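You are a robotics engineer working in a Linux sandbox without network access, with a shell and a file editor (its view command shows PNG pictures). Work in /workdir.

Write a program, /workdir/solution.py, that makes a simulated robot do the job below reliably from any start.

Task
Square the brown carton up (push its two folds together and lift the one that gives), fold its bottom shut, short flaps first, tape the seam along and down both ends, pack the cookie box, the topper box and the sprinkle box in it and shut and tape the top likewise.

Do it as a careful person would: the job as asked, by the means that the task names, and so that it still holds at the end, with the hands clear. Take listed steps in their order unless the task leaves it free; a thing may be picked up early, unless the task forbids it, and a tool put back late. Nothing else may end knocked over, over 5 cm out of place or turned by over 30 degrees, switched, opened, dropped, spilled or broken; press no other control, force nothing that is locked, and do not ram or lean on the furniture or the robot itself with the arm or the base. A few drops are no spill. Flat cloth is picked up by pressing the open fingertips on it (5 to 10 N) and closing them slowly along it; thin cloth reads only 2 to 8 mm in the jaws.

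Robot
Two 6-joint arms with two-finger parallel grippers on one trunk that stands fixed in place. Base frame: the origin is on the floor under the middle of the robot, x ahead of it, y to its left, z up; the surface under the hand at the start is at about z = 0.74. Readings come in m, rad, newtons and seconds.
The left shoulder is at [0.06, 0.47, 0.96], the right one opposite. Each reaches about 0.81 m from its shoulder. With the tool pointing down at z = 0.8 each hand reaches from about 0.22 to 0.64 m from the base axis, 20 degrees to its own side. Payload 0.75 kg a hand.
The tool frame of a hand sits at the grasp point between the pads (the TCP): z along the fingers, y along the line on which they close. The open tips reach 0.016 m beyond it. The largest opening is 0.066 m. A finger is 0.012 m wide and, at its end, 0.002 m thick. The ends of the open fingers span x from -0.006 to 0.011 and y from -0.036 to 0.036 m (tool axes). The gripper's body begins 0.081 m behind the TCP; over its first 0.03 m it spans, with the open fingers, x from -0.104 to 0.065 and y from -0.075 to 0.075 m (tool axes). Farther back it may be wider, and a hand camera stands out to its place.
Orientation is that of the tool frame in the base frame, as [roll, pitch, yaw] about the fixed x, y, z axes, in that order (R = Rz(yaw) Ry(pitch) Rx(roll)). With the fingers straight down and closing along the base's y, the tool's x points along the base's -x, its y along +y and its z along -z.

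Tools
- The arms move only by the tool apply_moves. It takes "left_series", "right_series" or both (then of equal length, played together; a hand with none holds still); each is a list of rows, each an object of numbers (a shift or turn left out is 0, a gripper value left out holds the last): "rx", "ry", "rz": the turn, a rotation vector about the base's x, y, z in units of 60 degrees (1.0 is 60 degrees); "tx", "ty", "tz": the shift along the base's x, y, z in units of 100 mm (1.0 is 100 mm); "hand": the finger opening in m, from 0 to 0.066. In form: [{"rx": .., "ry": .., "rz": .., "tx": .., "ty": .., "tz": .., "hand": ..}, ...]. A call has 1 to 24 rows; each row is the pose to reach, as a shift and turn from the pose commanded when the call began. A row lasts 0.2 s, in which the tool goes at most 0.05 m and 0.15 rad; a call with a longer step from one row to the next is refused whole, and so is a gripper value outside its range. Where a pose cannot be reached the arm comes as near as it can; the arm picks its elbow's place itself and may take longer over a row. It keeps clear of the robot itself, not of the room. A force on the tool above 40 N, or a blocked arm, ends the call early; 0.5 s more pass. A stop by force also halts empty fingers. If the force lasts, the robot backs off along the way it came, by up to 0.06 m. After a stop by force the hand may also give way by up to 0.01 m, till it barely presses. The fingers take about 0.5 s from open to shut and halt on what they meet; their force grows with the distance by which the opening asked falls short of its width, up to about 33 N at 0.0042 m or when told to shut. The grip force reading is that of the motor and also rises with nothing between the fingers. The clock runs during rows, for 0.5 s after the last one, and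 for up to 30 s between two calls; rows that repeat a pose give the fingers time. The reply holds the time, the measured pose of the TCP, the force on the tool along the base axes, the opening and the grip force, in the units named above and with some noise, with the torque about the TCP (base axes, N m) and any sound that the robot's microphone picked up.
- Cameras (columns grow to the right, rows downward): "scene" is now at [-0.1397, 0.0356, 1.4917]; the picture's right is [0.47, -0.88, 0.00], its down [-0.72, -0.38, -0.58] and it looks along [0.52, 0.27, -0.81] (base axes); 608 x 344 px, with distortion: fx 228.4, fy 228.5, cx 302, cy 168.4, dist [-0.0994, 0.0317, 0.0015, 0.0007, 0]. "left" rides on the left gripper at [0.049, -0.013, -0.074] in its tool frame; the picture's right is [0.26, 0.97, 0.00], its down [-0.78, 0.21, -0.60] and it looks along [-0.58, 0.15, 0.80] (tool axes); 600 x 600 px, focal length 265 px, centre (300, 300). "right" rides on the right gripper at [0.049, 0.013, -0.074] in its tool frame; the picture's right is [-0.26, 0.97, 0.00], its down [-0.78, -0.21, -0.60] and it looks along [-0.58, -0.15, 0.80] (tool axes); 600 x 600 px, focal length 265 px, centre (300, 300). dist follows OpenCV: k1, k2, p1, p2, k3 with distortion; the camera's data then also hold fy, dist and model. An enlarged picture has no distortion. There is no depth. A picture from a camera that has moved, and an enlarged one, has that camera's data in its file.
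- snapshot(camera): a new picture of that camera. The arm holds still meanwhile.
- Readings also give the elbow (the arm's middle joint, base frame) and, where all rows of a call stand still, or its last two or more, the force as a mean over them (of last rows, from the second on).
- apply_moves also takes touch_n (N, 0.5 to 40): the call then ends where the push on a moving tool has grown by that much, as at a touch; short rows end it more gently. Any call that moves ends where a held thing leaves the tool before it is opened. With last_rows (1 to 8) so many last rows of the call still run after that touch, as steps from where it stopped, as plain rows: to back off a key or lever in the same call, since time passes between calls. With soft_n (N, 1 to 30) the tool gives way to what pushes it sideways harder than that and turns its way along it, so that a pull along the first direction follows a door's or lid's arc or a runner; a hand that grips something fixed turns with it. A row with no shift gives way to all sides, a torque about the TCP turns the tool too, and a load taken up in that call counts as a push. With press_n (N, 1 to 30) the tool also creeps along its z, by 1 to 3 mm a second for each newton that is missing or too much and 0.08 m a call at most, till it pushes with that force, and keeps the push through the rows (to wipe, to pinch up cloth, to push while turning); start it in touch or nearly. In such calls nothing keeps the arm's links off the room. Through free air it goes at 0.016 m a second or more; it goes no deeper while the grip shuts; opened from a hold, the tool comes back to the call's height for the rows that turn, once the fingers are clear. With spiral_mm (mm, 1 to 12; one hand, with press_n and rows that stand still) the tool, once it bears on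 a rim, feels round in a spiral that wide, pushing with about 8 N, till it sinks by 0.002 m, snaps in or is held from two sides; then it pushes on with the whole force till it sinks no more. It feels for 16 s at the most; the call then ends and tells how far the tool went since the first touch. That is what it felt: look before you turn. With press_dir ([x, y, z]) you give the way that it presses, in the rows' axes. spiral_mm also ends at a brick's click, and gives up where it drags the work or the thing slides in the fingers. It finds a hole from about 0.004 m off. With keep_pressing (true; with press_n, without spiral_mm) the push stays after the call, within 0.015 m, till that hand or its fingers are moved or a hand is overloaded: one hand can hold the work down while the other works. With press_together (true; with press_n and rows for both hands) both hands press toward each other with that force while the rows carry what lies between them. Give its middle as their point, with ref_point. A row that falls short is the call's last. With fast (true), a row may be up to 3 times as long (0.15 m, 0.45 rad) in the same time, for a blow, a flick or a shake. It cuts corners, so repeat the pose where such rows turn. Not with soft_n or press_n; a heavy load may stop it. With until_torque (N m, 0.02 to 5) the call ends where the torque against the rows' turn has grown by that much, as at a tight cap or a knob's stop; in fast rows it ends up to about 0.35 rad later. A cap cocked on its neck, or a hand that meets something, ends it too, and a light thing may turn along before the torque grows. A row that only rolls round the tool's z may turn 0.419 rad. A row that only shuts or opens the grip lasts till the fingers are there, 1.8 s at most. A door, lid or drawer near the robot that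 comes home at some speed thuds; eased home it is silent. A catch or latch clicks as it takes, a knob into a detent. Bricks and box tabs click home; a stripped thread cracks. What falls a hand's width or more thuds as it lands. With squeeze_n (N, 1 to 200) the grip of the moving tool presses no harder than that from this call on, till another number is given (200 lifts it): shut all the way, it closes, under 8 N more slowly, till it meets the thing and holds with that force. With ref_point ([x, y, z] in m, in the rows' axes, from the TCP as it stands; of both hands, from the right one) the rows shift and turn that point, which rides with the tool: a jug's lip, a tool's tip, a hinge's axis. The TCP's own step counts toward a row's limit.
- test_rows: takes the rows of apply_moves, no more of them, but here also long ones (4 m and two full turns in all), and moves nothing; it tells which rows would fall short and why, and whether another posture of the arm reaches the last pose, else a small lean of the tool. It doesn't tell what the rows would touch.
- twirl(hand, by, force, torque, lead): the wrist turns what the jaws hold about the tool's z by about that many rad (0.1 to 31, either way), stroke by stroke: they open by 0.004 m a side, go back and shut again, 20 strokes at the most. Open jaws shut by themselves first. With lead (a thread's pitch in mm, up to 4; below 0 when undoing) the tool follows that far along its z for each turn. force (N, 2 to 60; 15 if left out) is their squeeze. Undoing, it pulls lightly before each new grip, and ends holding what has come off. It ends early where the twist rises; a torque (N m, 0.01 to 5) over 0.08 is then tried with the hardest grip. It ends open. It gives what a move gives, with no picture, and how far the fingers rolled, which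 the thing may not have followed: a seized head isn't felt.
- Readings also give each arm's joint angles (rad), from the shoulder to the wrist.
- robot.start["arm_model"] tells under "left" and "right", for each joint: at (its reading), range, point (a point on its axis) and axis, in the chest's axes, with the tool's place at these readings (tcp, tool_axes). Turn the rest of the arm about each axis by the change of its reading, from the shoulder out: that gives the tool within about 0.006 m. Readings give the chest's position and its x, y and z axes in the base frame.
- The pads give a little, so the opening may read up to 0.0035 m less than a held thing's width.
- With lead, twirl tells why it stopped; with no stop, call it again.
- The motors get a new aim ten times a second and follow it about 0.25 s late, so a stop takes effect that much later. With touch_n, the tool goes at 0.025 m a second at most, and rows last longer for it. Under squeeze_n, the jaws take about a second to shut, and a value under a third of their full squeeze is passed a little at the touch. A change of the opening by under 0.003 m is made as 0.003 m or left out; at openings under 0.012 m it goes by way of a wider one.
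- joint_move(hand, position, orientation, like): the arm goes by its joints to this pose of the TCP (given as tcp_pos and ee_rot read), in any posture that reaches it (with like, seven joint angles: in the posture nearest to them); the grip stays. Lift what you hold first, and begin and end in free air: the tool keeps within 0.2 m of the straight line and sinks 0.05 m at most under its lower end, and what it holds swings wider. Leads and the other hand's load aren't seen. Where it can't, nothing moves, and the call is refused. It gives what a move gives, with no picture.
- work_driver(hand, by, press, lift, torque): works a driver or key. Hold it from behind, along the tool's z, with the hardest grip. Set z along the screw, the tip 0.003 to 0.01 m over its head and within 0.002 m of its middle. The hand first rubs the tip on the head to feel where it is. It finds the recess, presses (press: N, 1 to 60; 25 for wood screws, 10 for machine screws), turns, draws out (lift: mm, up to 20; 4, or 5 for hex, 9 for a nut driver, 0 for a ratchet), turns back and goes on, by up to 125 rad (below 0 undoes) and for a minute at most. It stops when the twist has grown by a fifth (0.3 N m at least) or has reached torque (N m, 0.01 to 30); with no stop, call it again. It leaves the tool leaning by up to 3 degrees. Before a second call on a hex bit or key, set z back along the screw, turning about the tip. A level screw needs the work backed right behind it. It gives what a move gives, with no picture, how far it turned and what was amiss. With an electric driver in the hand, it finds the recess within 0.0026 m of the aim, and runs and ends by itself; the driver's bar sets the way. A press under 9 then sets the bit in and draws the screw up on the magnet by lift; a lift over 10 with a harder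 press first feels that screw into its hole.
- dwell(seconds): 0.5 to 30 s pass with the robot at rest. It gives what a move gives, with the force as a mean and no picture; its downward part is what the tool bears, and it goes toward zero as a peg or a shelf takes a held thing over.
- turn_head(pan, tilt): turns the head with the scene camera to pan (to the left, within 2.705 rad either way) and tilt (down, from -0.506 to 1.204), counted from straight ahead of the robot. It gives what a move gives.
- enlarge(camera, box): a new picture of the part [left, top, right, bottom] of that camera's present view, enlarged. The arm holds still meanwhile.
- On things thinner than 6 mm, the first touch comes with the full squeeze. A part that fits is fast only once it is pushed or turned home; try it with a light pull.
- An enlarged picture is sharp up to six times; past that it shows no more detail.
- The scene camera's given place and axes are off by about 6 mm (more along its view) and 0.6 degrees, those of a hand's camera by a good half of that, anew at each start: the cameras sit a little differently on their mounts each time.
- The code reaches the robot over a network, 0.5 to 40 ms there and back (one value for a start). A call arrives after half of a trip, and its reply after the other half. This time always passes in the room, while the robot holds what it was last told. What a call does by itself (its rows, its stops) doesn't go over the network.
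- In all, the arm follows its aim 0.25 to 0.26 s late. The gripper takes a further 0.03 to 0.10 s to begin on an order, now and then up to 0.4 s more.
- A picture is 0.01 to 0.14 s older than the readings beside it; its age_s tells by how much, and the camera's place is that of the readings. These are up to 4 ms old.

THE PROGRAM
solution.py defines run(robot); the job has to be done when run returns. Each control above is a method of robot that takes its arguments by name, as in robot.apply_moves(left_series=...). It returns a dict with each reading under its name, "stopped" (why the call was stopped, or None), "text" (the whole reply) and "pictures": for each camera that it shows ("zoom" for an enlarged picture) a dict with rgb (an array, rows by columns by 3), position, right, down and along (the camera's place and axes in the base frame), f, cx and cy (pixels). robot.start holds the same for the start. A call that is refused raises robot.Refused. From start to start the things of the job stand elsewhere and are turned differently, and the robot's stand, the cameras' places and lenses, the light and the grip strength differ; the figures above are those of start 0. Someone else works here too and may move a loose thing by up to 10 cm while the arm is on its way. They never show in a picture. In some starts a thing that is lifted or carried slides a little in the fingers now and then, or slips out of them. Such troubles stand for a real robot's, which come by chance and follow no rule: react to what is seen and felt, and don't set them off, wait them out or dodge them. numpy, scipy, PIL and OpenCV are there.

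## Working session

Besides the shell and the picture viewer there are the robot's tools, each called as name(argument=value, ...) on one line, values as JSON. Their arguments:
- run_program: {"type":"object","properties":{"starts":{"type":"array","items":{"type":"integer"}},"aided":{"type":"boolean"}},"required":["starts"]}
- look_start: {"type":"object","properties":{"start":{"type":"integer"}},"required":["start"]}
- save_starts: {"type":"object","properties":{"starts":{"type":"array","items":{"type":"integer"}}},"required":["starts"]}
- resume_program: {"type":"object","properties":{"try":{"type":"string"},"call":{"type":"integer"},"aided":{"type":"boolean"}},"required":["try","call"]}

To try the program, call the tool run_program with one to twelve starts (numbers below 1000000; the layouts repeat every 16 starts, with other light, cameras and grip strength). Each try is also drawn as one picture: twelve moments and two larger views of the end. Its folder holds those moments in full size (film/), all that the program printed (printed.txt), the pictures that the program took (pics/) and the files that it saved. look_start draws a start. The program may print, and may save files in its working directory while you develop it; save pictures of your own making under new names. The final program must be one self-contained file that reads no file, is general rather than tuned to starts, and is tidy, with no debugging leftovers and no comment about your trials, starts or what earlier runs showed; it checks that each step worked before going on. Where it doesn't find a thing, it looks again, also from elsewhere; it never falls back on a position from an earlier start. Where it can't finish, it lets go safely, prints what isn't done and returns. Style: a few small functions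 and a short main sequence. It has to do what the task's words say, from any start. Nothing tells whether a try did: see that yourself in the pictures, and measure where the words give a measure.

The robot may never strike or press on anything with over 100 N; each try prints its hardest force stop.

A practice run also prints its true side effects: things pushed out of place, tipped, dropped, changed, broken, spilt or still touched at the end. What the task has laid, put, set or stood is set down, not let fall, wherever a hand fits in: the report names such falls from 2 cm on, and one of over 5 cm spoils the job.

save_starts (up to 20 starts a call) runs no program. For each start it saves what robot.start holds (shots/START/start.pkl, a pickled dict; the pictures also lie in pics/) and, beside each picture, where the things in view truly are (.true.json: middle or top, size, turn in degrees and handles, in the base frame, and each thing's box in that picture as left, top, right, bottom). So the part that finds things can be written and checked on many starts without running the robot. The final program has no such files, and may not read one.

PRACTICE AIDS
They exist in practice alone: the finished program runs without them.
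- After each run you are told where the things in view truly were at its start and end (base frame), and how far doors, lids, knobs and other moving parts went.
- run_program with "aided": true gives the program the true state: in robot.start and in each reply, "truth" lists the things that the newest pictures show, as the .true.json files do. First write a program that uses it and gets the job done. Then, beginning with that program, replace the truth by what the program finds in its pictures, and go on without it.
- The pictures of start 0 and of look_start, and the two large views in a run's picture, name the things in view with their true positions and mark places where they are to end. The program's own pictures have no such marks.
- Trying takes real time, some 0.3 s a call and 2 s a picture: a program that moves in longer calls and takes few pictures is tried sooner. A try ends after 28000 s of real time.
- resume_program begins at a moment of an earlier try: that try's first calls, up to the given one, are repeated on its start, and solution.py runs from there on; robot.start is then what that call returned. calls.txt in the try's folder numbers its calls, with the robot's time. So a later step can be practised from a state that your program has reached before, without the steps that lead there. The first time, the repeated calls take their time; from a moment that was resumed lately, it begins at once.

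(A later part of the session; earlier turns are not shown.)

```bash
cd /workdir; ls -R runs/003_start8; cut -c1-600 runs/003_start8/printed.txt; cat runs/003_start8/calls.txt | cut -c1-300
```

```text
runs/003_start8:
calls.txt
film
film.png
pics
printed.txt
solution.py

runs/003_start8/film:
00_0s.png
01_0s.png
02_0s.png
03_4s.png
04_4s.png
05_4s.png
06_4s.png
07_4s.png
08_4s.png
09_4s.png
10_4s.png
11_4s.png

runs/003_start8/pics:
000_left.json
000_left.png
000_right.json
000_right.png
000_scene.json
000_scene.png
003_scene.json
003_scene.png
004_zoom.json
004_zoom.png
005_zoom.json
005_zoom.png
006_zoom.json
006_zoom.png
007_right.json
007_right.png
008_zoom.json
008_zoom.png
['Refused', 'start']
/workdir/runs/003_start8 3.13.15 (main, Aug  5 2026, 12:25:43) [GCC 15.3.0]
clock: 2.7
left_tcp_pos: [0.395, 0.289, 1.0308]
left_ee_rot: [3.133, -0.019, 3.14]
left_ft_force: [-0.6, 0.4, 1.7]
left_wrist_torque: [-0.01, -0.03, 0.0]
left_grip_width: 0.066
left_finger_force: 0.1
left_joint angles: [0.496, 0.089, 0.0, 1.559, 0.002, 1.517, 0.492]
left_elbow: [0.1362, 0.4291, 1.2541]
right_tcp_pos: [0.3339, -0.49, 0.9484]
right_ee_rot: [3.136, -0.018, -3.14]
right_ft_force: [-2.4, -0.1, -1.8]
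right_wrist_torque: [-0.02, 0.0, -0.05]
right_grip_width: 0.066
right_finger_force: 0.1
right_joint angles: [-0.075, -0.188, 0.0, 2.162, 0.003, 1.185, -0.079]
right_elbow: [0.0619, -0.4699, 1.2661]
right joints allow a turn about the tool's z of: [3.142, -2.967]
chest position: [0.0001, 0.0002, 0.9599]
chest axes: [[1.0, 0.0, 0.0], [0.0, 1.0, 0.0], [0.0, 0.0, 1.0]]
head pan, tilt: [0.51, 0.805]
dict_keys(['stopped', 'text', 'clock', 'left_tcp_pos', 'left_ee_rot', 'left_ft_force', 'left_wrist_torque', 'left_grip_width', 'left_finger_force', 'left_joint angles', 'left_elbow', 'right_tcp_pos', 'right_ee_rot', 'right_ft_force', 'right_wrist_torque', 'right_grip_width', 'right_finger_force', 'right_joint angles', 'right_elbow', "right joints allow a turn about the tool's z of", 'chest position', 'chest axes', 'head pan, tilt', 'truth', 'pictures'])
{}
[{'name': 'brown carton', 'centre': [0.423, 0.14, 0.742], 'size': [0.22, 0.096, 0.004], 'yaw': -90.0, 'tilt': 0, 'foot_top_z': [0.74, 0.743]}, {'name': 'cookie box', 'centre': [0.437, 0.342, 0.759], 'size': [0.115, 0.056, 0.038], 'yaw': 0.0, 'tilt': 0, 'foot_top_z': [0.74, 0.778]}, {'name': 'brown carton inside', 'top': [0.381, 0.14, 0.818], 'size': [0.208, 0.138], 'yaw': -90.0}, {'name': 'topper box', 'centre': [0.613, 0.227, 0.757], 'size': [0.095, 0.05, 0.034], 'yaw': -118.0, 'tilt': 0, 'foot_top_z': [0.74, 0.774]}, {'name': 'sprinkle box', 'centre': [0.621, -0.114, 0.758], 'size': [0.075, 
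clock: 4.1
left_tcp_pos: [0.395, 0.289, 1.0308]
left_ee_rot: [3.133, -0.019, 3.14]
left_ft_force: [-0.4, 0.1, 0.2]
left_wrist_torque: [0.04, -0.03, 0.01]
left_grip_width: 0.066
left_finger_force: 0.1
left_joint angles: [0.496, 0.089, 0.0, 1.559, 0.002, 1.517, 0.492]
left_elbow: [0.1362, 0.4291, 1.2541]
right_tcp_pos: [0.3341, -0.49, 0.9485]
right_ee_rot: [3.136, -0.016, -3.138]
right_ft_force: [-2.2, 0.4, -0.9]
right_wrist_torque: [-0.07, -0.02, -0.07]
right_grip_width: 0.066
right_finger_force: 0.1
right_joint angles: [-0.075, -0.188, 0.0, 2.162, 0.003, 1.185, -0.082]
right_elbow: [0.0619, -0.4699, 1.2661]
chest position: [0.0001, 0.0002, 0.9599]
chest axes: [[1.0, 0.0, 0.0], [0.0, 1.0, 0.0], [0.0, 0.0, 1.0]]
head pan, tilt: [0.0, 0.752] []
3.53 times; it has an f, cx and cy of its own
{'position': array([-1.1990e-01, -1.0000e-04,  1.5078e+00]), 'right': array([-9.e-04, -1.e+00,  0.e+00]), 'down': array([-6.827e-01,  6.000e-04, -7.307e-01]), 'along': array([ 7.307e-01, -6.000e-04, -6.827e-01]), 'f': 945.6, 'cx': 398.3, 'cy': 289.9, 'age_s': 0.04, 'rgb': (346, 608, 3)}
3.79 times; it has an f, cx and cy of its own
{'position': array([-1.1990e-01, -1.0000e-04,  1.5078e+00]), 'right': array([-9.e-04, -1.e+00,  0.e+00]), 'down': array([-6.827e-01,  6.000e-04, -7.307e-01]), 'along': array([ 7.307e-01, -6.000e-04, -6.827e-01]), 'f': 1015.4, 'cx': -55.1, 'cy': 1.9, 'age_s': 0.05, 'rgb': (346, 608, 3)}
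3.25 times; it has an f, cx and cy of its own
{'position': array([-1.1990e-01, -1.0000e-04,  1.5078e+00]), 'right': array([-9.e-04, -1.e+00,  0.e+00]), 'down': array([-6.827e-01,  6.000e-04, -7.307e-01]), 'along': array([ 7.307e-01, -6.000e-04, -6.827e-01]), 'f': 869.4, 'cx': 374.5, 'cy': -5.3, 'age_s': 0.026, 'rgb': (346, 608, 3)}
{'position': array([ 0.2861, -0.4772,  1.0233]), 'right': array([0.2513, 0.968 , 0.0012]), 'down': array([ 0.7859, -0.2047,  0.5835]), 'along': array([ 0.565 , -0.1457, -0.8121]), 'f': 454.2, 'cx': 342.9, 'cy': 428.6, 'age_s': 0.031, 'rgb': (600, 600, 3)}
{'stopped': None, 'text': 'right hand would fall short: row 2 (row 2: joint 2 at its end (1 is at the shoulder); short by 0.18 m and 0.0 rad; no clear posture reaches the last pose from here)', 'right hand would fall short': 'row 2 (row 2: joint 2 at its end (1 is at the shoulder); short by 0.18 m and 0.0 rad; no clear posture reaches the last pose from here)', 'truth': [{'name': 'brown carton', 'centre': [0.423, 0.14, 0.742], 'size': [0.22, 0.096, 0.004], 'yaw': -90.0, 'tilt': 0, 'foot_top_z': [0.74, 0.743]}, {'name': 'cookie box', 'centre': [0.437, 0.342, 0.759], 'size': [0.115, 0.056, 0.038
1 2.7 s apply_moves
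2 4.1 s turn_head
3 4.1 s snapshot
4 4.1 s enlarge
5 4.1 s enlarge
6 4.1 s enlarge
7 4.1 s snapshot
8 4.1 s enlarge
9 4.1 s test_rows
```

View /workdir/runs/003_start8/film.png

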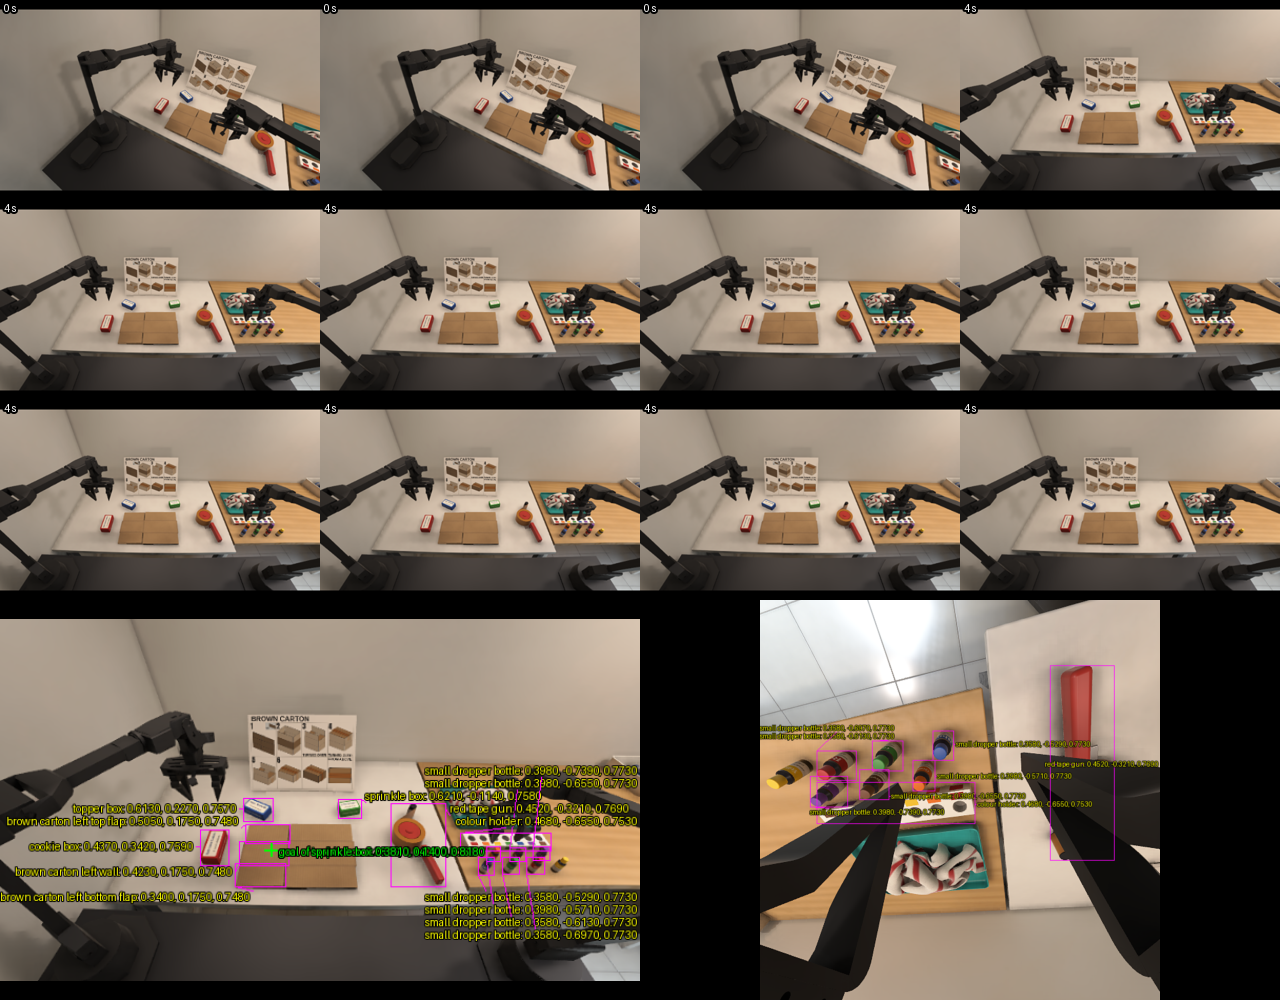

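```bash
cd /workdir; cat > dev/mont.py <<'E'
import sys
from PIL import Image, ImageDraw
# usage: mont.py out cols scale files...
out,cols,scale=sys.argv[1],int(sys.argv[2]),float(sys.argv[3]); fs=sys.argv[4:]
ims=[Image.open(f).convert('RGB') for f in fs]
ims=[i.resize((int(i.width*scale),int(i.height*scale)),Image.LANCZOS) for i in ims]
w=max(i.width for i in ims)
rows=[ims[k:k+cols] for k in range(0,len(ims),cols)]
H=sum(max(i.height for i in r) for r in rows)
M=Image.new('RGB',(w*cols,H)); y=0;n=0
for r in rows:
    for k,i in enumerate(r):
        M.paste(i,(k*w,y)); d=ImageDraw.Draw(M); t=fs[n].split('/')[-1][:-4]
        d.rectangle([k*w,y,k*w+6*len(t)+4,y+12],fill='black'); d.text((k*w+2,y),t,fill='yellow'); n+=1
    y+=max(i.height for i in r)
M.save(out)
E
python3 dev/mont.py v/a.png 2 1.5 runs/003_start8/pics/00[456]_zoom.png
```

```text
(no output)
```

View /workdir/v/a.png

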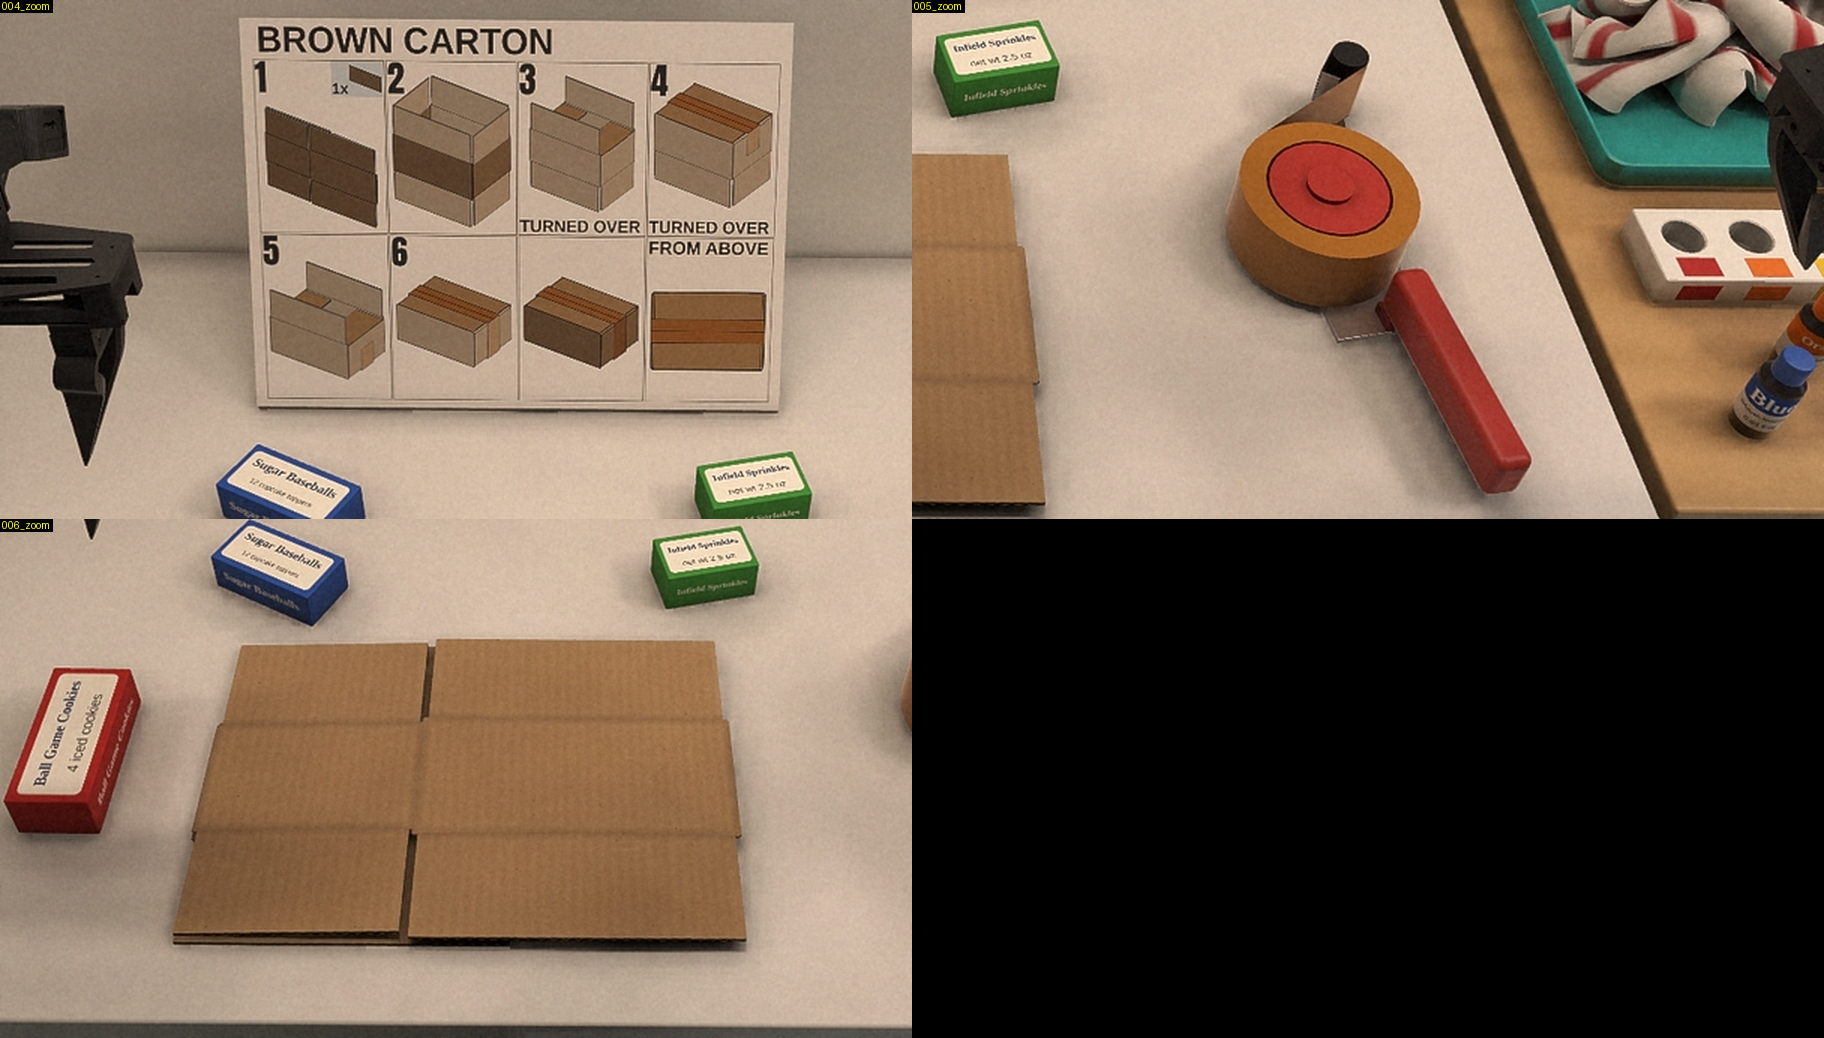

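```bash
cd /workdir; cat > dev/lib.py <<'E'
import numpy as np, time, pickle, cv2
from scipy.spatial.transform import Rotation as Rot
np.set_printoptions(precision=4,suppress=True,linewidth=170)
A=lambda *v: np.array(v if len(v)>1 else v[0],float)
X,Y,Z=np.eye(3)
rad=np.radians; deg=np.degrees
def unit(v): v=np.array(v,float); return v/np.linalg.norm(v)
def rot(axis,d): return Rot.from_rotvec(unit(axis)*rad(d)).as_matrix()
def rv(R): return Rot.from_matrix(R).as_rotvec()
def frame(z,y=None,x=None):
    z=unit(z)
    if y is not None: y=A(y); y=unit(y-z*(y@z)); x=np.cross(y,z)
    else: x=A(x); x=unit(x-z*(x@z)); y=np.cross(z,x)
    return np.column_stack([x,y,z])
DOWN=frame(-Z,Y)
SH={'left':A(.06,.47,.96),'right':A(.06,-.47,.96)}
L1,L2,L3,OFF=.3059,.3,.1997,.1974
LIM=A([[-3.054,3.054],[-1.815,1.2217],[.035,3.107],[-3.054,3.054],[-1.8326,2.199],[-3.054,3.054]])
def Ry(a): return rot(Y,deg(a)) if a else np.eye(3)
def Rz(a): return rot(Z,deg(a)) if a else np.eye(3)
def fk(h,q):
    q=list(q); 
    if len(q)==7: del q[2]
    s=-1 if h=='left' else 1
    R=Rz(s*q[0]); e=SH[h]+R@Ry(q[1]+OFF)@Z*L1
    R=R@Ry(q[1]+q[2]); w=e+R@Z*L2
    R=R@Rz(s*q[3])@Ry(q[4])@Rz(s*q[5])
    return w+R@Z*L3,R,e,w
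def ik(h,p,R,flip=False):
    s=-1 if h=='left' else 1
    w=p-R[:,2]*L3-SH[h]; a=np.arctan2(w[1],w[0]); r=np.hypot(w[0],w[1]); d=np.hypot(r,w[2])
    if d>L1+L2-1e-4: return None
    b=np.arctan2(r,w[2]); u=b-np.arccos((L1*L1+d*d-L2*L2)/(2*L1*d)); f=b+np.arccos((L2*L2+d*d-L1*L1)/(2*L2*d))
    M=(Rz(a)@Ry(f)).T@R
    q4=np.arccos(np.clip(M[2,2],-1,1)); q3=np.arctan2(M[1,2],M[0,2]); q5=np.arctan2(M[2,1],-M[2,0])
    if flip: q4=-q4; q3-=np.pi*np.sign(q3); q5-=np.pi*np.sign(q5)
    return A(s*a,u-OFF,f-u+OFF,s*q3,q4,s*q5)
def margin(h,p,R):
    q=ik(h,p,R)
    if q is None: return -1
    return min((q-LIM[:,0]).min(),(LIM[:,1]-q).min())
def proj(c,P):
    d=np.asarray(P,float)-c['position']; z=d@c['along']; x=d@c['right']/z; y=d@c['down']/z
    if 'dist' in c:
        k1,k2,p1,p2,k3=c['dist']; r2=x*x+y*y; g=1+k1*r2+k2*r2*r2+k3*r2**3
        x,y=x*g+2*p1*x*y+p2*(r2+2*x*x),y*g+p1*(r2+2*y*y)+2*p2*x*y
    return np.stack([c['cx']+c['f']*x,c['cy']+c.get('fy',c['f'])*y],-1)
class Bot:
    def __init__(s,robot):
        s.robot=robot; s.r=robot.start; s.cmd={h:s.pose(h) for h in SH}; s.n=0; s.t0=time.time()
    def pose(s,h): return A(s.r[h+'_tcp_pos']),Rot.from_euler('xyz',s.r[h+'_ee_rot']).as_matrix()
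    def call(s,name,**k):
        r=getattr(s.robot,name)(**k); s.n+=1
        if 'clock' in r: s.r=r
        s.last=r
        return r
    def sync(s,h=None):
        for k in ([h] if h else SH): s.cmd[k]=s.pose(k)
    def path(s,ways,speed=.15,turn=.6,hold=0,**kw):
        """ways: {hand:[(p,R,opening)...]} equal counts"""
        hs=list(ways); cur={h:s.cmd[h] for h in hs}; rows={h:[] for h in hs}
        for i in range(len(ways[hs[0]])):
            tg={}
            for h in hs:
                w=tuple(ways[h][i])+(None,None); tg[h]=(cur[h][0] if w[0] is None else A(w[0]),cur[h][1] if w[1] is None else w[1],w[2])
            n=max(1,*[int(np.ceil(max(np.linalg.norm(tg[h][0]-cur[h][0])/min(.048,speed*.2),np.linalg.norm(rv(tg[h][1]@cur[h][1].T))/min(.145,turn*.2))-1e-6)) for h in hs])
            for h in hs:
                v=rv(tg[h][1]@cur[h][1].T)
                for k in range(1,n+1): rows[h].append((cur[h][0]+(tg[h][0]-cur[h][0])*k/n,Rot.from_rotvec(v*k/n).as_matrix()@cur[h][1],tg[h][2]))
                cur[h]=tg[h][:2]
        for h in hs: rows[h]+=[rows[h][-1]]*hold
        N=len(rows[hs[0]])
        for a in range(0,N,24):
            args={}
            for h in hs:
                p0,R0=s.cmd[h]; out=[]
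                for p,R,g in rows[h][a:a+24]:
                    t=(p-p0)*10; v=rv(R@R0.T)/rad(60)
                    d=dict(zip(['tx','ty','tz','rx','ry','rz'],map(float,[*t,*v])))
                    if g is not None: d['hand']=float(g)
                    out.append(d)
                args[h+'_series']=out
            r=s.call('apply_moves',**args,**kw)
            if r['stopped']:
                print('STOP',r['stopped'][:150])
                for h in hs: s.sync(h)
                return r['stopped']
            for h in hs: s.cmd[h]=rows[h][min(N,a+24)-1][:2]
    def go(s,h,p=None,R=None,g=None,**kw): return s.path({h:[(p,R,g)]},**kw)
    def both(s,l,r,**kw): return s.path({'left':[l],'right':[r]},**kw)
    def by(s,h,d,**kw): return s.go(h,s.cmd[h][0]+A(d),**kw)
    def grip(s,h,g,**kw): return s.go(h,g=g,**kw)
    def show(s,tag='',hs=('left','right')):
        o=f'[{s.n} t={s.r["clock"]:.0f} rt={time.time()-s.t0:.0f}] {tag}'
        for h in hs:
            p,R=s.pose(h); o+=f' | {h[0]} p={p} e={np.round((p-s.cmd[h][0])*1000,1)} r={np.round(deg(rv(R@s.cmd[h][1].T)),1)} F={A(s.r[h+"_ft_force"])} w={s.r[h+"_grip_width"]:.4f}'
        for k in s.r:
            if 'sound' in k or 'hear' in k: o+=f' {k}={s.r[k]}'
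        print(o)
    def snap(s,cam='scene'): return s.call('snapshot',camera=cam)['pictures'][cam]
    def zoom(s,P,half,cam='scene',c=None):
        if c is None:
            if cam=='scene' and getattr(s,'scene',None) is not None: c=s.scene
            else: c=s.snap(cam)
        if cam=='scene': s.scene=c
        u,v=proj(c,P); h=half*c['f']/((A(P)-c['position'])@c['along']); H,W=c['rgb'].shape[:2]; w=h*W/H
        return s.call('enlarge',camera=cam,box=[int(max(0,u-w)),int(max(0,v-h)),int(min(W,u+w)),int(min(H,v+h))])['pictures']['zoom']
    def head(s,pan,tilt): s.call('turn_head',pan=pan,tilt=tilt); s.scene=None
    def truth(s): return {t['name'].replace('brown carton','c'):t for t in s.last.get('truth',[])}
    def angles(s,tag=''):
        T=s.truth(); print('   ',tag,{k[2:].replace(' flap','').replace('bottom','b').replace('top','t'):t['now'] for k,t in T.items() if 'now' in t},[(T[k].get('centre',T[k].get('top')),T[k]['yaw'],T[k].get('tilt')) for k in ('c','c inside') if k in T])
E
python3 -c "
import sys; sys.path.insert(0,'dev')
from lib import *
for s in range(3):
  d=pickle.load(open(f'shots/{s}/start.pkl','rb'))
  for h in SH:
    p,R,e,w=fk(h,d[h+'_joint angles']); Rm=Rot.from_euler('xyz',d[h+'_ee_rot']).as_matrix()
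    print(p-d[h+'_tcp_pos'],rv(R@Rm.T),ik(h,p,R),d[h+'_joint angles'])
"
cat > solution.py <<'E'
import sys; sys.path.insert(0,'/workdir/dev')
from lib import *
CAM=A(.049,.013,-.074); AL=unit([-.58,-.15,.8])
def view(b,P,d,dist,h='right',xh=None):
    # put the camera at dist from P looking along d
    d=unit(d); best=None
    for a in range(0,360,10):
        t=frame(d,x=rot(d,a)@unit(np.cross(d,[.3,.2,.9]))); R=t@frame(AL,x=X).T
        p=A(P)-d*dist-R@CAM; q=ik(h,p,R)
        if q is None or margin(h,p,R)<.05: continue
        low=min((p+R@A(x,y,z))[2] for x,y,z in [(0,.04,.016),(0,-.04,.016),(-.104,.075,-.08),(-.104,-.075,-.08),(.065,.075,-.08),(.065,-.075,-.08)])
        if low<.825: continue
        c=np.linalg.norm(rv(R@DOWN.T))
        if best is None or c<best[0]: best=c,p,R
    if best is None: print('no view',d); return
    b.go(h,b.cmd[h][0]+A(0,0,max(0,.98-b.cmd[h][0][2])))
    b.go(h,A(*best[1][:2],max(.98,best[1][2])),best[2]); b.go(h,best[1]); b.show(str(d),[h])
    c=b.snap(h); b.zoom(P,.075,h,c)
def run(robot):
    b=Bot(robot)
    P=A(.55,-.31,.77)
    for d,dist in [((0,0,-1),.22),((.1,.6,-1),.22),((.1,-.7,-1),.22),((-.5,0,-1),.22),((.3,-1,-.7),.25),((.3,1,-.7),.25)]:
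        view(b,P,d,dist)
    view(b,A(.42,-.33,.77),(0,0,-1),.25)
E
```

```text
[ 0.0004  0.0005 -0.    ] [ 0.0011 -0.      0.0004] [ 0.291 -0.119  1.831 -0.002  1.45   0.29 ] [0.291, -0.119, 0.0, 1.831, -0.002, 1.45, 0.29]
[-0.0006  0.0009 -0.    ] [0.0007 0.0005 0.0008] [1.1   0.579 0.724 0.002 1.862 1.093] [1.1, 0.579, 0.0, 0.724, 0.002, 1.862, 1.093]
[ 0.0002 -0.0001  0.0001] [ 0.0008  0.0004 -0.0007] [ 0.023 -0.11   1.763 -0.002  1.506  0.023] [0.023, -0.11, 0.0, 1.763, -0.002, 1.506, 0.023]
[ 0.      0.0002 -0.0006] [-0.0008  0.0019  0.0014] [1.155 0.817 0.691 0.002 1.658 1.145] [1.155, 0.817, 0.0, 0.691, 0.002, 1.658, 1.145]
[ 0.0005 -0.0004  0.0001] [-0.0015  0.     -0.0003] [ 0.398 -0.068  1.621  0.     1.607  0.394] [0.398, -0.068, 0.0, 1.621, 0.0, 1.607, 0.394]
[0.0001 0.0003 0.0003] [ 0.0011 -0.0002 -0.0005] [0.977 0.616 0.873 0.002 1.674 0.969] [0.977, 0.616, 0.0, 0.873, 0.002, 1.674, 0.969]
```

run_program(starts=[11])

```text
start 11: the program ran to its end; ended at 39 s after 35 calls; force stops 0; side effects: none; picture: runs/004_start11/film.png
truly, at the start (base frame, m): cookie box middle [0.619, 0.215, 0.759], turned -132.0 degrees; brown carton inside top [0.381, 0.14, 0.818], turned -90.0 degrees; topper box middle [0.625, 0.426, 0.757], turned 88.0 degrees; sprinkle box middle [0.505, -0.179, 0.758], turned 169.0 degrees; brown carton back bottom flap middle [0.337, -0.01, 0.751], turned to 0.0 degrees (shut 90.0, open 0.0); brown carton back wall middle [0.423, -0.01, 0.751], turned to 178.0 degrees (shut 90.0, open 0.0); brown carton front bottom flap middle [0.337, 0.14, 0.742], turned to 0.0 degrees (shut 90.0, open 0.0); brown carton left bottom flap middle [0.341, 0.175, 0.748], turned to 0.0 degrees (shut 90.0, open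 0.0); brown carton back top flap middle [0.509, -0.01, 0.751], turned to 0.0 degrees (shut 90.0, open 0.0); brown carton left wall middle [0.423, 0.175, 0.748], turned to 2.0 degrees (shut 90.0, open 0.0); brown carton front top flap middle [0.509, 0.14, 0.742], turned to 0.0 degrees (shut 90.0, open 0.0); brown carton left top flap middle [0.505, 0.175, 0.748], turned to 0.0 degrees (shut 90.0, open 0.0); red tape gun middle [0.452, -0.321, 0.769], turned 10.0 degrees
truly, at the end (base frame, m): cookie box middle [0.619, 0.215, 0.759], turned -132.0 degrees; brown carton inside top [0.381, 0.14, 0.818], turned -90.0 degrees; topper box middle [0.625, 0.426, 0.757], turned 88.0 degrees; sprinkle box middle [0.505, -0.179, 0.758], turned 169.0 degrees; red tape gun middle [0.452, -0.321, 0.769], turned 10.0 degrees; small dropper bottle middle [0.358, -0.529, 0.773], turned -115.0 degrees; small dropper bottle middle [0.398, -0.571, 0.773], turned -90.0 degrees; brown carton left bottom flap middle [0.341, 0.175, 0.748], turned to 0.0 degrees (shut 90.0, open 0.0); brown carton left wall middle [0.423, 0.175, 0.748], turned to 2.0 degrees (shut 90.0, open 0.0); small dropper bottle middle [0.358, -0.613, 0.773], turned -65.0 degrees; brown carton front bottom flap middle [0.337, 0.14, 0.742], turned to 0.0 degrees (shut 90.0, open 0.0); brown carton right bottom flap middle [0.341, -0.045, 0.744], turned to -0.0 degrees (shut 90.0, open 0.0); brown carton left top flap middle [0.505, 0.175, 0.748], turned to 0.0 degrees (shut 90.0, open 0.0); small dropper bottle middle [0.398, -0.655, 0.773], turned -115.0 degrees; brown carton back wall middle [0.423, -0.01, 0.751], turned to 178.0 degrees (shut 90.0, open 0.0); brown carton back bottom flap middle [0.337, -0.01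, 0.751], turned to 0.0 degrees (shut 90.0, open 0.0)
truly, parts that move: brown carton back bottom flap turns from 90 (shut) to 0 (open) degrees: 0 at the start, 0 to 0 on the way, 0 at the end; brown carton back wall turns from 90 (shut) to 0 (open) degrees: 178 at the start, 178 to 178 on the way, 178 at the end; brown carton front bottom flap turns from 90 (shut) to 0 (open) degrees: 0 at the start, 0 to 0 on the way, 0 at the end; brown carton left bottom flap turns from 90 (shut) to 0 (open) degrees: 0 at the start, 0 to 0 on the way, 0 at the end; brown carton back top flap turns from 90 (shut) to 0 (open) degrees: 0 at the start, 0 to 0 on the way, 0 at the end; brown carton left wall turns from 90 (shut) to 0 (open) degrees: 2 at the start, 2 to 2 on the way, 2 at the end; brown carton front top flap turns from 90 (shut) to 0 (open) degrees: 0 at the start, 0 to 0 on the way, 0 at the end; brown carton left top flap turns from 90 (shut) to 0 (open) degrees: 0 at the start, 0 to 0 on the way, 0 at the end
[3 t=5 rt=9] [ 0.  0. -1.] | r p=[ 0.527  -0.2878  0.8912] e=[-19.7  20.3  -9.2] r=[-0.7 -0.6  0.1] F=[10.9  2.6 -0.9] w=0.0660
[8 t=10 rt=20] [ 0.0854  0.5126 -0.8544] | r p=[ 0.5152 -0.3543  0.8896] e=[-19.9  22.2   8.4] r=[ 0.9 -1.9 -1.4] F=[ 0.4 -0.1  1. ] w=0.0660
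[13 t=15 rt=35] [ 0.0816 -0.5715 -0.8165] | r p=[ 0.5156 -0.2349  0.8715] e=[-21.2  -1.6  -3.2] r=[ 6.4 -0.9  7.4] F=[ 7.1  3.2 -0.6] w=0.0660
[18 t=20 rt=48] [-0.4472  0.     -0.8944] | r p=[ 0.5875 -0.3048  0.8897] e=[-21.4   1.5   3.4] r=[ 1.2 -8.6  4.5] F=[ 2.8 -0.3  0.8] w=0.0660
[23 t=26 rt=61] [ 0.2387 -0.7956 -0.5569] | r p=[ 0.4885 -0.1814  0.8598] e=[-21.2  -0.4   3.4] r=[4.2 1.2 9.9] F=[2.5 1.7 0.4] w=0.0660
[28 t=34 rt=79] [ 0.2387  0.7956 -0.5569] | r p=[ 0.489  -0.4374  0.8643] e=[-20.5   1.5   7.8] r=[ 3.9  0.9 10.2] F=[0.8 0.3 2.3] w=0.0660
[33 t=39 rt=92] [ 0.  0. -1.] | r p=[ 0.3955 -0.3297  0.939 ] e=[-20.8  -0.3   8.6] r=[ 9.6 -0.3  4.2] F=[-0.1  0.5  1.9] w=0.0660
```

```bash
cd /workdir; python3 dev/mont.py v/a.png 3 1 runs/004_start11/pics/*zoom.png; python3 dev/mont.py v/b.png 4 .7 runs/004_start11/pics/0[0-9][1-9]_right.png
```

```text
(no output)
```

View /workdir/v/a.png

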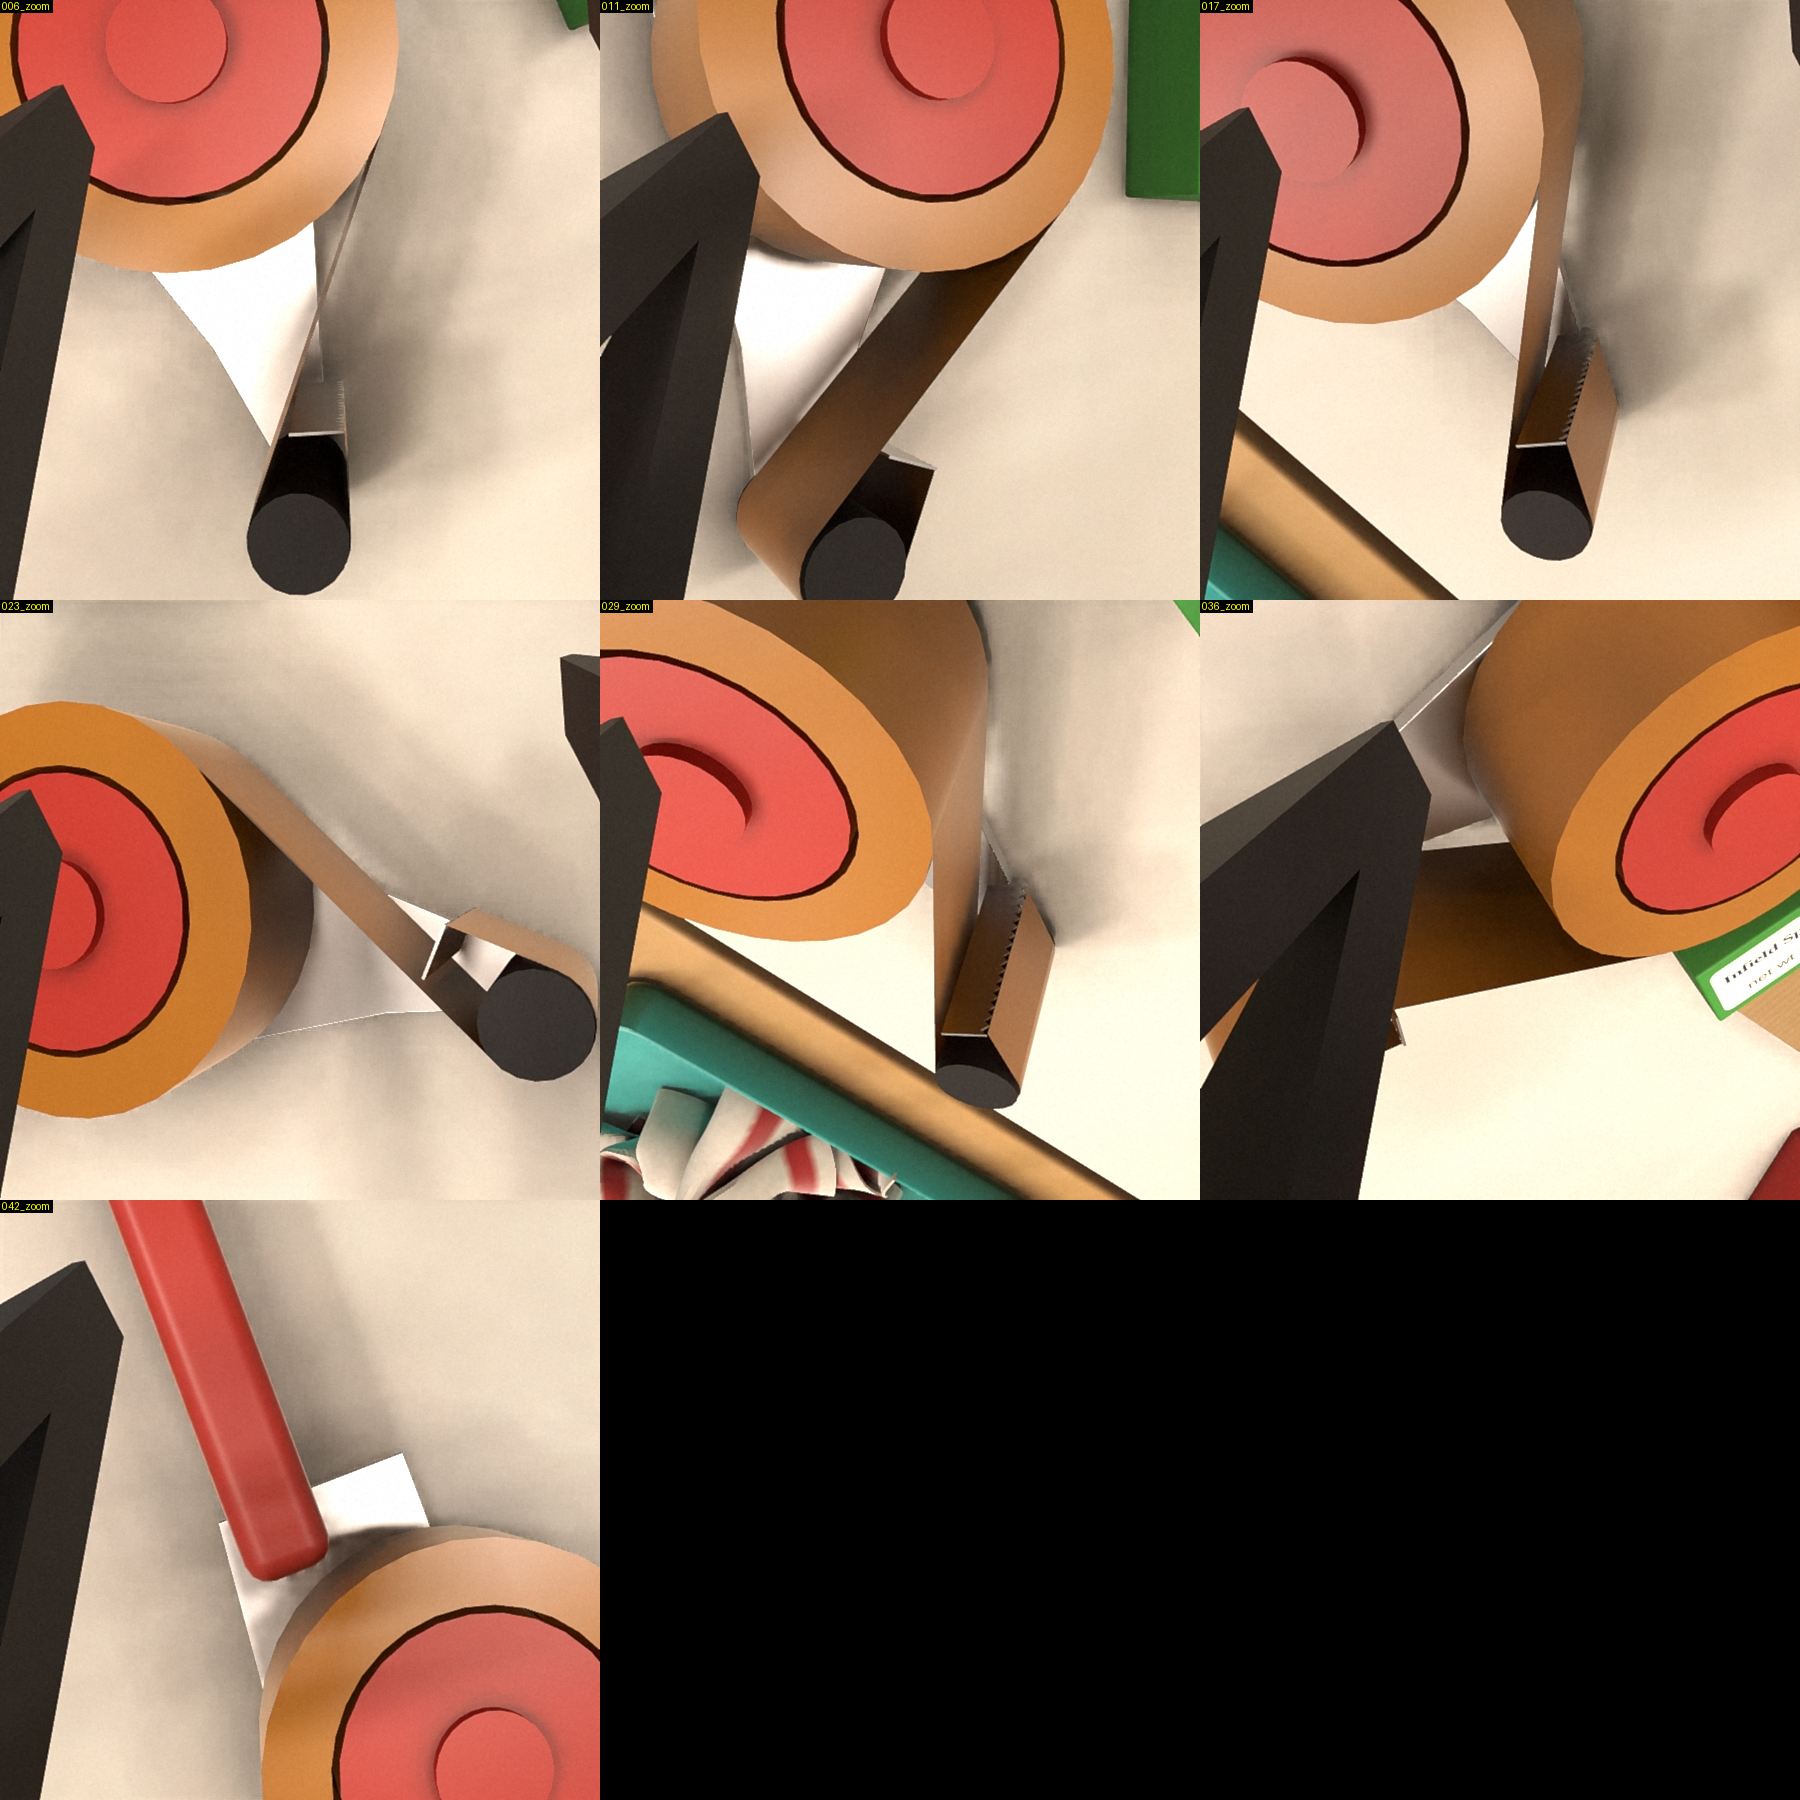

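```bash
cd /workdir; cat > solution.py <<'E'
import sys; sys.path.insert(0,'/workdir/dev')
from lib import *
def run(robot):
    b=Bot(robot); h='right'
    def t(tag,*a,**k):
        b.go(h,*a,**k); b.show(tag,[h])
    b.show('start')
    t('still',hold=2)
    t('a',A(.35,-.2,1.0)); t('still',hold=2)
    t('a2',A(.45,-.3,1.0)); t('still',hold=2)
    t('a3',A(.35,-.2,1.0)); t('still',hold=2)
    t('a2',A(.45,-.3,1.0),hold=2); t('a3',A(.35,-.2,1.0),hold=2)
    t('down',A(.35,-.2,.85)); t('up',A(.35,-.2,1.0))
    t('rot',None,rot(Z,60)@DOWN); t('rot',None,rot(Z,-60)@DOWN); t('rot',None,DOWN)
    t('tilt',None,rot(Y,-40)@DOWN); t('tilt',None,rot(X,40)@DOWN); t('rot',None,DOWN)
    for i in range(4): t('step',b.cmd[h][0]+A(0,.002,0))
    for i in range(4): t('step',b.cmd[h][0]+A(0,0,-.002))
    for i in range(4): t('step',b.cmd[h][0]+A(0.002,0,0))
E
```

```text
(no output)
```

run_program(starts=[11])

```text
start 11: the program ran to its end; ended at 40 s after 29 calls; force stops 0; side effects: none; picture: runs/005_start11/film.png
truly, at the start (base frame, m): cookie box middle [0.619, 0.215, 0.759], turned -132.0 degrees; brown carton inside top [0.381, 0.14, 0.818], turned -90.0 degrees; topper box middle [0.625, 0.426, 0.757], turned 88.0 degrees; sprinkle box middle [0.505, -0.179, 0.758], turned 169.0 degrees; brown carton back bottom flap middle [0.337, -0.01, 0.751], turned to 0.0 degrees (shut 90.0, open 0.0); brown carton back wall middle [0.423, -0.01, 0.751], turned to 178.0 degrees (shut 90.0, open 0.0); brown carton front bottom flap middle [0.337, 0.14, 0.742], turned to 0.0 degrees (shut 90.0, open 0.0); brown carton left bottom flap middle [0.341, 0.175, 0.748], turned to 0.0 degrees (shut 90.0, open 0.0); brown carton back top flap middle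 [0.509, -0.01, 0.751], turned to 0.0 degrees (shut 90.0, open 0.0); brown carton left wall middle [0.423, 0.175, 0.748], turned to 2.0 degrees (shut 90.0, open 0.0); brown carton front top flap middle [0.509, 0.14, 0.742], turned to 0.0 degrees (shut 90.0, open 0.0); brown carton left top flap middle [0.505, 0.175, 0.748], turned to 0.0 degrees (shut 90.0, open 0.0); red tape gun middle [0.452, -0.321, 0.769], turned 10.0 degrees
truly, at the end (base frame, m): cookie box middle [0.619, 0.215, 0.759], turned -132.0 degrees; brown carton inside top [0.381, 0.14, 0.818], turned -90.0 degrees; topper box middle [0.625, 0.426, 0.757], turned 88.0 degrees; sprinkle box middle [0.505, -0.179, 0.758], turned 169.0 degrees; red tape gun middle [0.452, -0.321, 0.769], turned 10.0 degrees; brown carton right bottom flap middle [0.341, -0.045, 0.744], turned to -0.0 degrees (shut 90.0, open 0.0); brown carton right wall middle [0.423, -0.045, 0.744], turned to 2.0 degrees (shut 90.0, open 0.0); brown carton back bottom flap middle [0.337, -0.01, 0.751], turned to 0.0 degrees (shut 90.0, open 0.0); brown carton back wall middle [0.423, -0.01, 0.751], turned to 178.0 degrees (shut 90.0, open 0.0); brown carton left bottom flap middle [0.341, 0.175, 0.748], turned to 0.0 degrees (shut 90.0, open 0.0); brown carton left wall middle [0.423, 0.175, 0.748], turned to 2.0 degrees (shut 90.0, open 0.0); brown carton front bottom flap middle [0.337, 0.14, 0.742], turned to 0.0 degrees (shut 90.0, open 0.0); brown carton back top flap middle [0.509, -0.01, 0.751], turned to 0.0 degrees (shut 90.0, open 0.0); brown carton left top flap middle [0.505, 0.175, 0.748], turned to 0.0 degrees (shut 90.0, open 0.0); brown carton front top flap middle [0.509, 0.14, 0.742], turned to 0.0 degrees (shut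 90.0, open 0.0); small dropper bottle middle [0.358, -0.529, 0.773], turned -115.0 degrees
truly, parts that move: brown carton back bottom flap turns from 90 (shut) to 0 (open) degrees: 0 at the start, 0 to 0 on the way, 0 at the end; brown carton back wall turns from 90 (shut) to 0 (open) degrees: 178 at the start, 178 to 178 on the way, 178 at the end; brown carton front bottom flap turns from 90 (shut) to 0 (open) degrees: 0 at the start, 0 to 0 on the way, 0 at the end; brown carton left bottom flap turns from 90 (shut) to 0 (open) degrees: 0 at the start, 0 to 0 on the way, 0 at the end; brown carton back top flap turns from 90 (shut) to 0 (open) degrees: 0 at the start, 0 to 0 on the way, 0 at the end; brown carton left wall turns from 90 (shut) to 0 (open) degrees: 2 at the start, 2 to 2 on the way, 2 at the end; brown carton front top flap turns from 90 (shut) to 0 (open) degrees: 0 at the start, 0 to 0 on the way, 0 at the end; brown carton left top flap turns from 90 (shut) to 0 (open) degrees: 0 at the start, 0 to 0 on the way, 0 at the end
  0.3 -0.2] F=[-4.9 -1.1 -1.5] w=0.0660
[9 t=13 rt=26] a3 | r p=[ 0.3513 -0.1981  1.0009] e=[1.3 1.9 0.9] r=[0.4 0.5 0.1] F=[4.9 3.7 0.4] w=0.0660
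[10 t=15 rt=29] down | r p=[ 0.3504 -0.1988  0.8615] e=[ 0.4  1.2 11.5] r=[ 1.2 -0.4 -0. ] F=[0.7 0.1 0.6] w=0.0660
[11 t=16 rt=32] up | r p=[ 0.349  -0.2003  0.9977] e=[-1.  -0.3 -2.3] r=[-0.1  0.9 -0.1] F=[ 0.2  0.6 -2.8] w=0.0660
[12 t=19 rt=36] rot | r p=[ 0.3487 -0.1979  1.0001] e=[-1.3  2.1  0.1] r=[ 0.   2.  -0.3] F=[ 1.8  3.  -0.7] w=0.0660
[13 t=23 rt=45] rot | r p=[ 0.3511 -0.2012  1.0002] e=[ 1.1 -1.2  0.2] r=[-1.  -0.2  0.1] F=[ 0.3  1.5 -0.5] w=0.0660
[14 t=25 rt=50] rot | r p=[ 0.3483 -0.1981  1.0006] e=[-1.7  1.9  0.6] r=[ 0.1  0.7 -0.3] F=[ 1.1  1.9 -0.4] w=0.0660
[15 t=27 rt=55] tilt | r p=[ 0.3512 -0.199   1.0018] e=[1.2 1.  1.8] r=[0.  0.5 0.3] F=[3.1 4.1 0.8] w=0.0660
[16 t=29 rt=59] tilt | r p=[ 0.3466 -0.1998  1.003 ] e=[-3.4  0.2  3. ] r=[ 0.3  0.5 -0.2] F=[-2.7 -1.6 -1.8] w=0.0660
[17 t=31 rt=62] rot | r p=[ 0.3485 -0.2008  1.0042] e=[-1.5 -0.8  4.2] r=[ 0.9 -0.  -0.1] F=[-2.3 -3.1 -0.4] w=0.0660
[18 t=32 rt=65] step | r p=[ 0.3492 -0.2003  1.0043] e=[-0.8 -2.3  4.3] r=[ 0.6 -0.  -0.2] F=[-3.7 -4.  -1.2] w=0.0660
[19 t=32 rt=66] step | r p=[ 0.3496 -0.1984  1.0041] e=[-0.4 -2.4  4.1] r=[ 0.6 -0.  -0.2] F=[-3.6 -4.3 -1.8] w=0.0660
[20 t=33 rt=67] step | r p=[ 0.3498 -0.1967  1.0035] e=[-0.2 -2.7  3.5] r=[ 0.6 -0.  -0.3] F=[-3.  -3.7 -1.6] w=0.0660
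[21 t=34 rt=69] step | r p=[ 0.3502 -0.1947  1.0037] e=[ 0.2 -2.7  3.7] r=[ 0.6 -0.  -0.3] F=[-3.8 -3.7 -2.1] w=0.0660
[22 t=34 rt=70] step | r p=[ 0.3502 -0.1938  1.0041] e=[ 0.2 -1.8  6.1] r=[ 0.7 -0.1 -0.3] F=[-2.3 -2.3 -0.6] w=0.0660
[23 t=35 rt=72] step | r p=[ 0.3512 -0.1925  1.0034] e=[ 1.2 -0.5  7.4] r=[ 0.9 -0.4 -0.3] F=[ 0.6 -0.3  1. ] w=0.0660
[24 t=36 rt=73] step | r p=[ 0.3522 -0.1915  1.0025] e=[2.2 0.5 8.5] r=[ 1.1 -0.6 -0.3] F=[0.  0.4 2.2] w=0.0660
[25 t=37 rt=76] step | r p=[ 0.3516 -0.1921  0.9999] e=[ 1.6 -0.1  7.9] r=[ 1.  -0.5 -0.3] F=[0.8 0.9 2.5] w=0.0660
[26 t=37 rt=78] step | r p=[ 0.3514 -0.1919  0.9988] e=[-0.6  0.1  6.8] r=[ 0.9 -0.4 -0.3] F=[-2.  -1.6  0. ] w=0.0660
[27 t=38 rt=79] step | r p=[ 0.3516 -0.192   0.9969] e=[-2.4  0.   4.9] r=[ 0.7 -0.2 -0.3] F=[-4.4 -3.  -1.3] w=0.0660
[28 t=39 rt=81] step | r p=[ 0.3522 -0.1917  0.9962] e=[-3.8  0.3  4.2] r=[ 0.6 -0.  -0.3] F=[-4.4 -4.2 -1. ] w=0.0660
[29 t=40 rt=83] step | r p=[ 0.3535 -0.1913  0.9955] e=[-4.5  0.7  3.5] r=[ 0.6 -0.  -0.2] F=[-4.  -3.2 -2.4] w=0.0660
```

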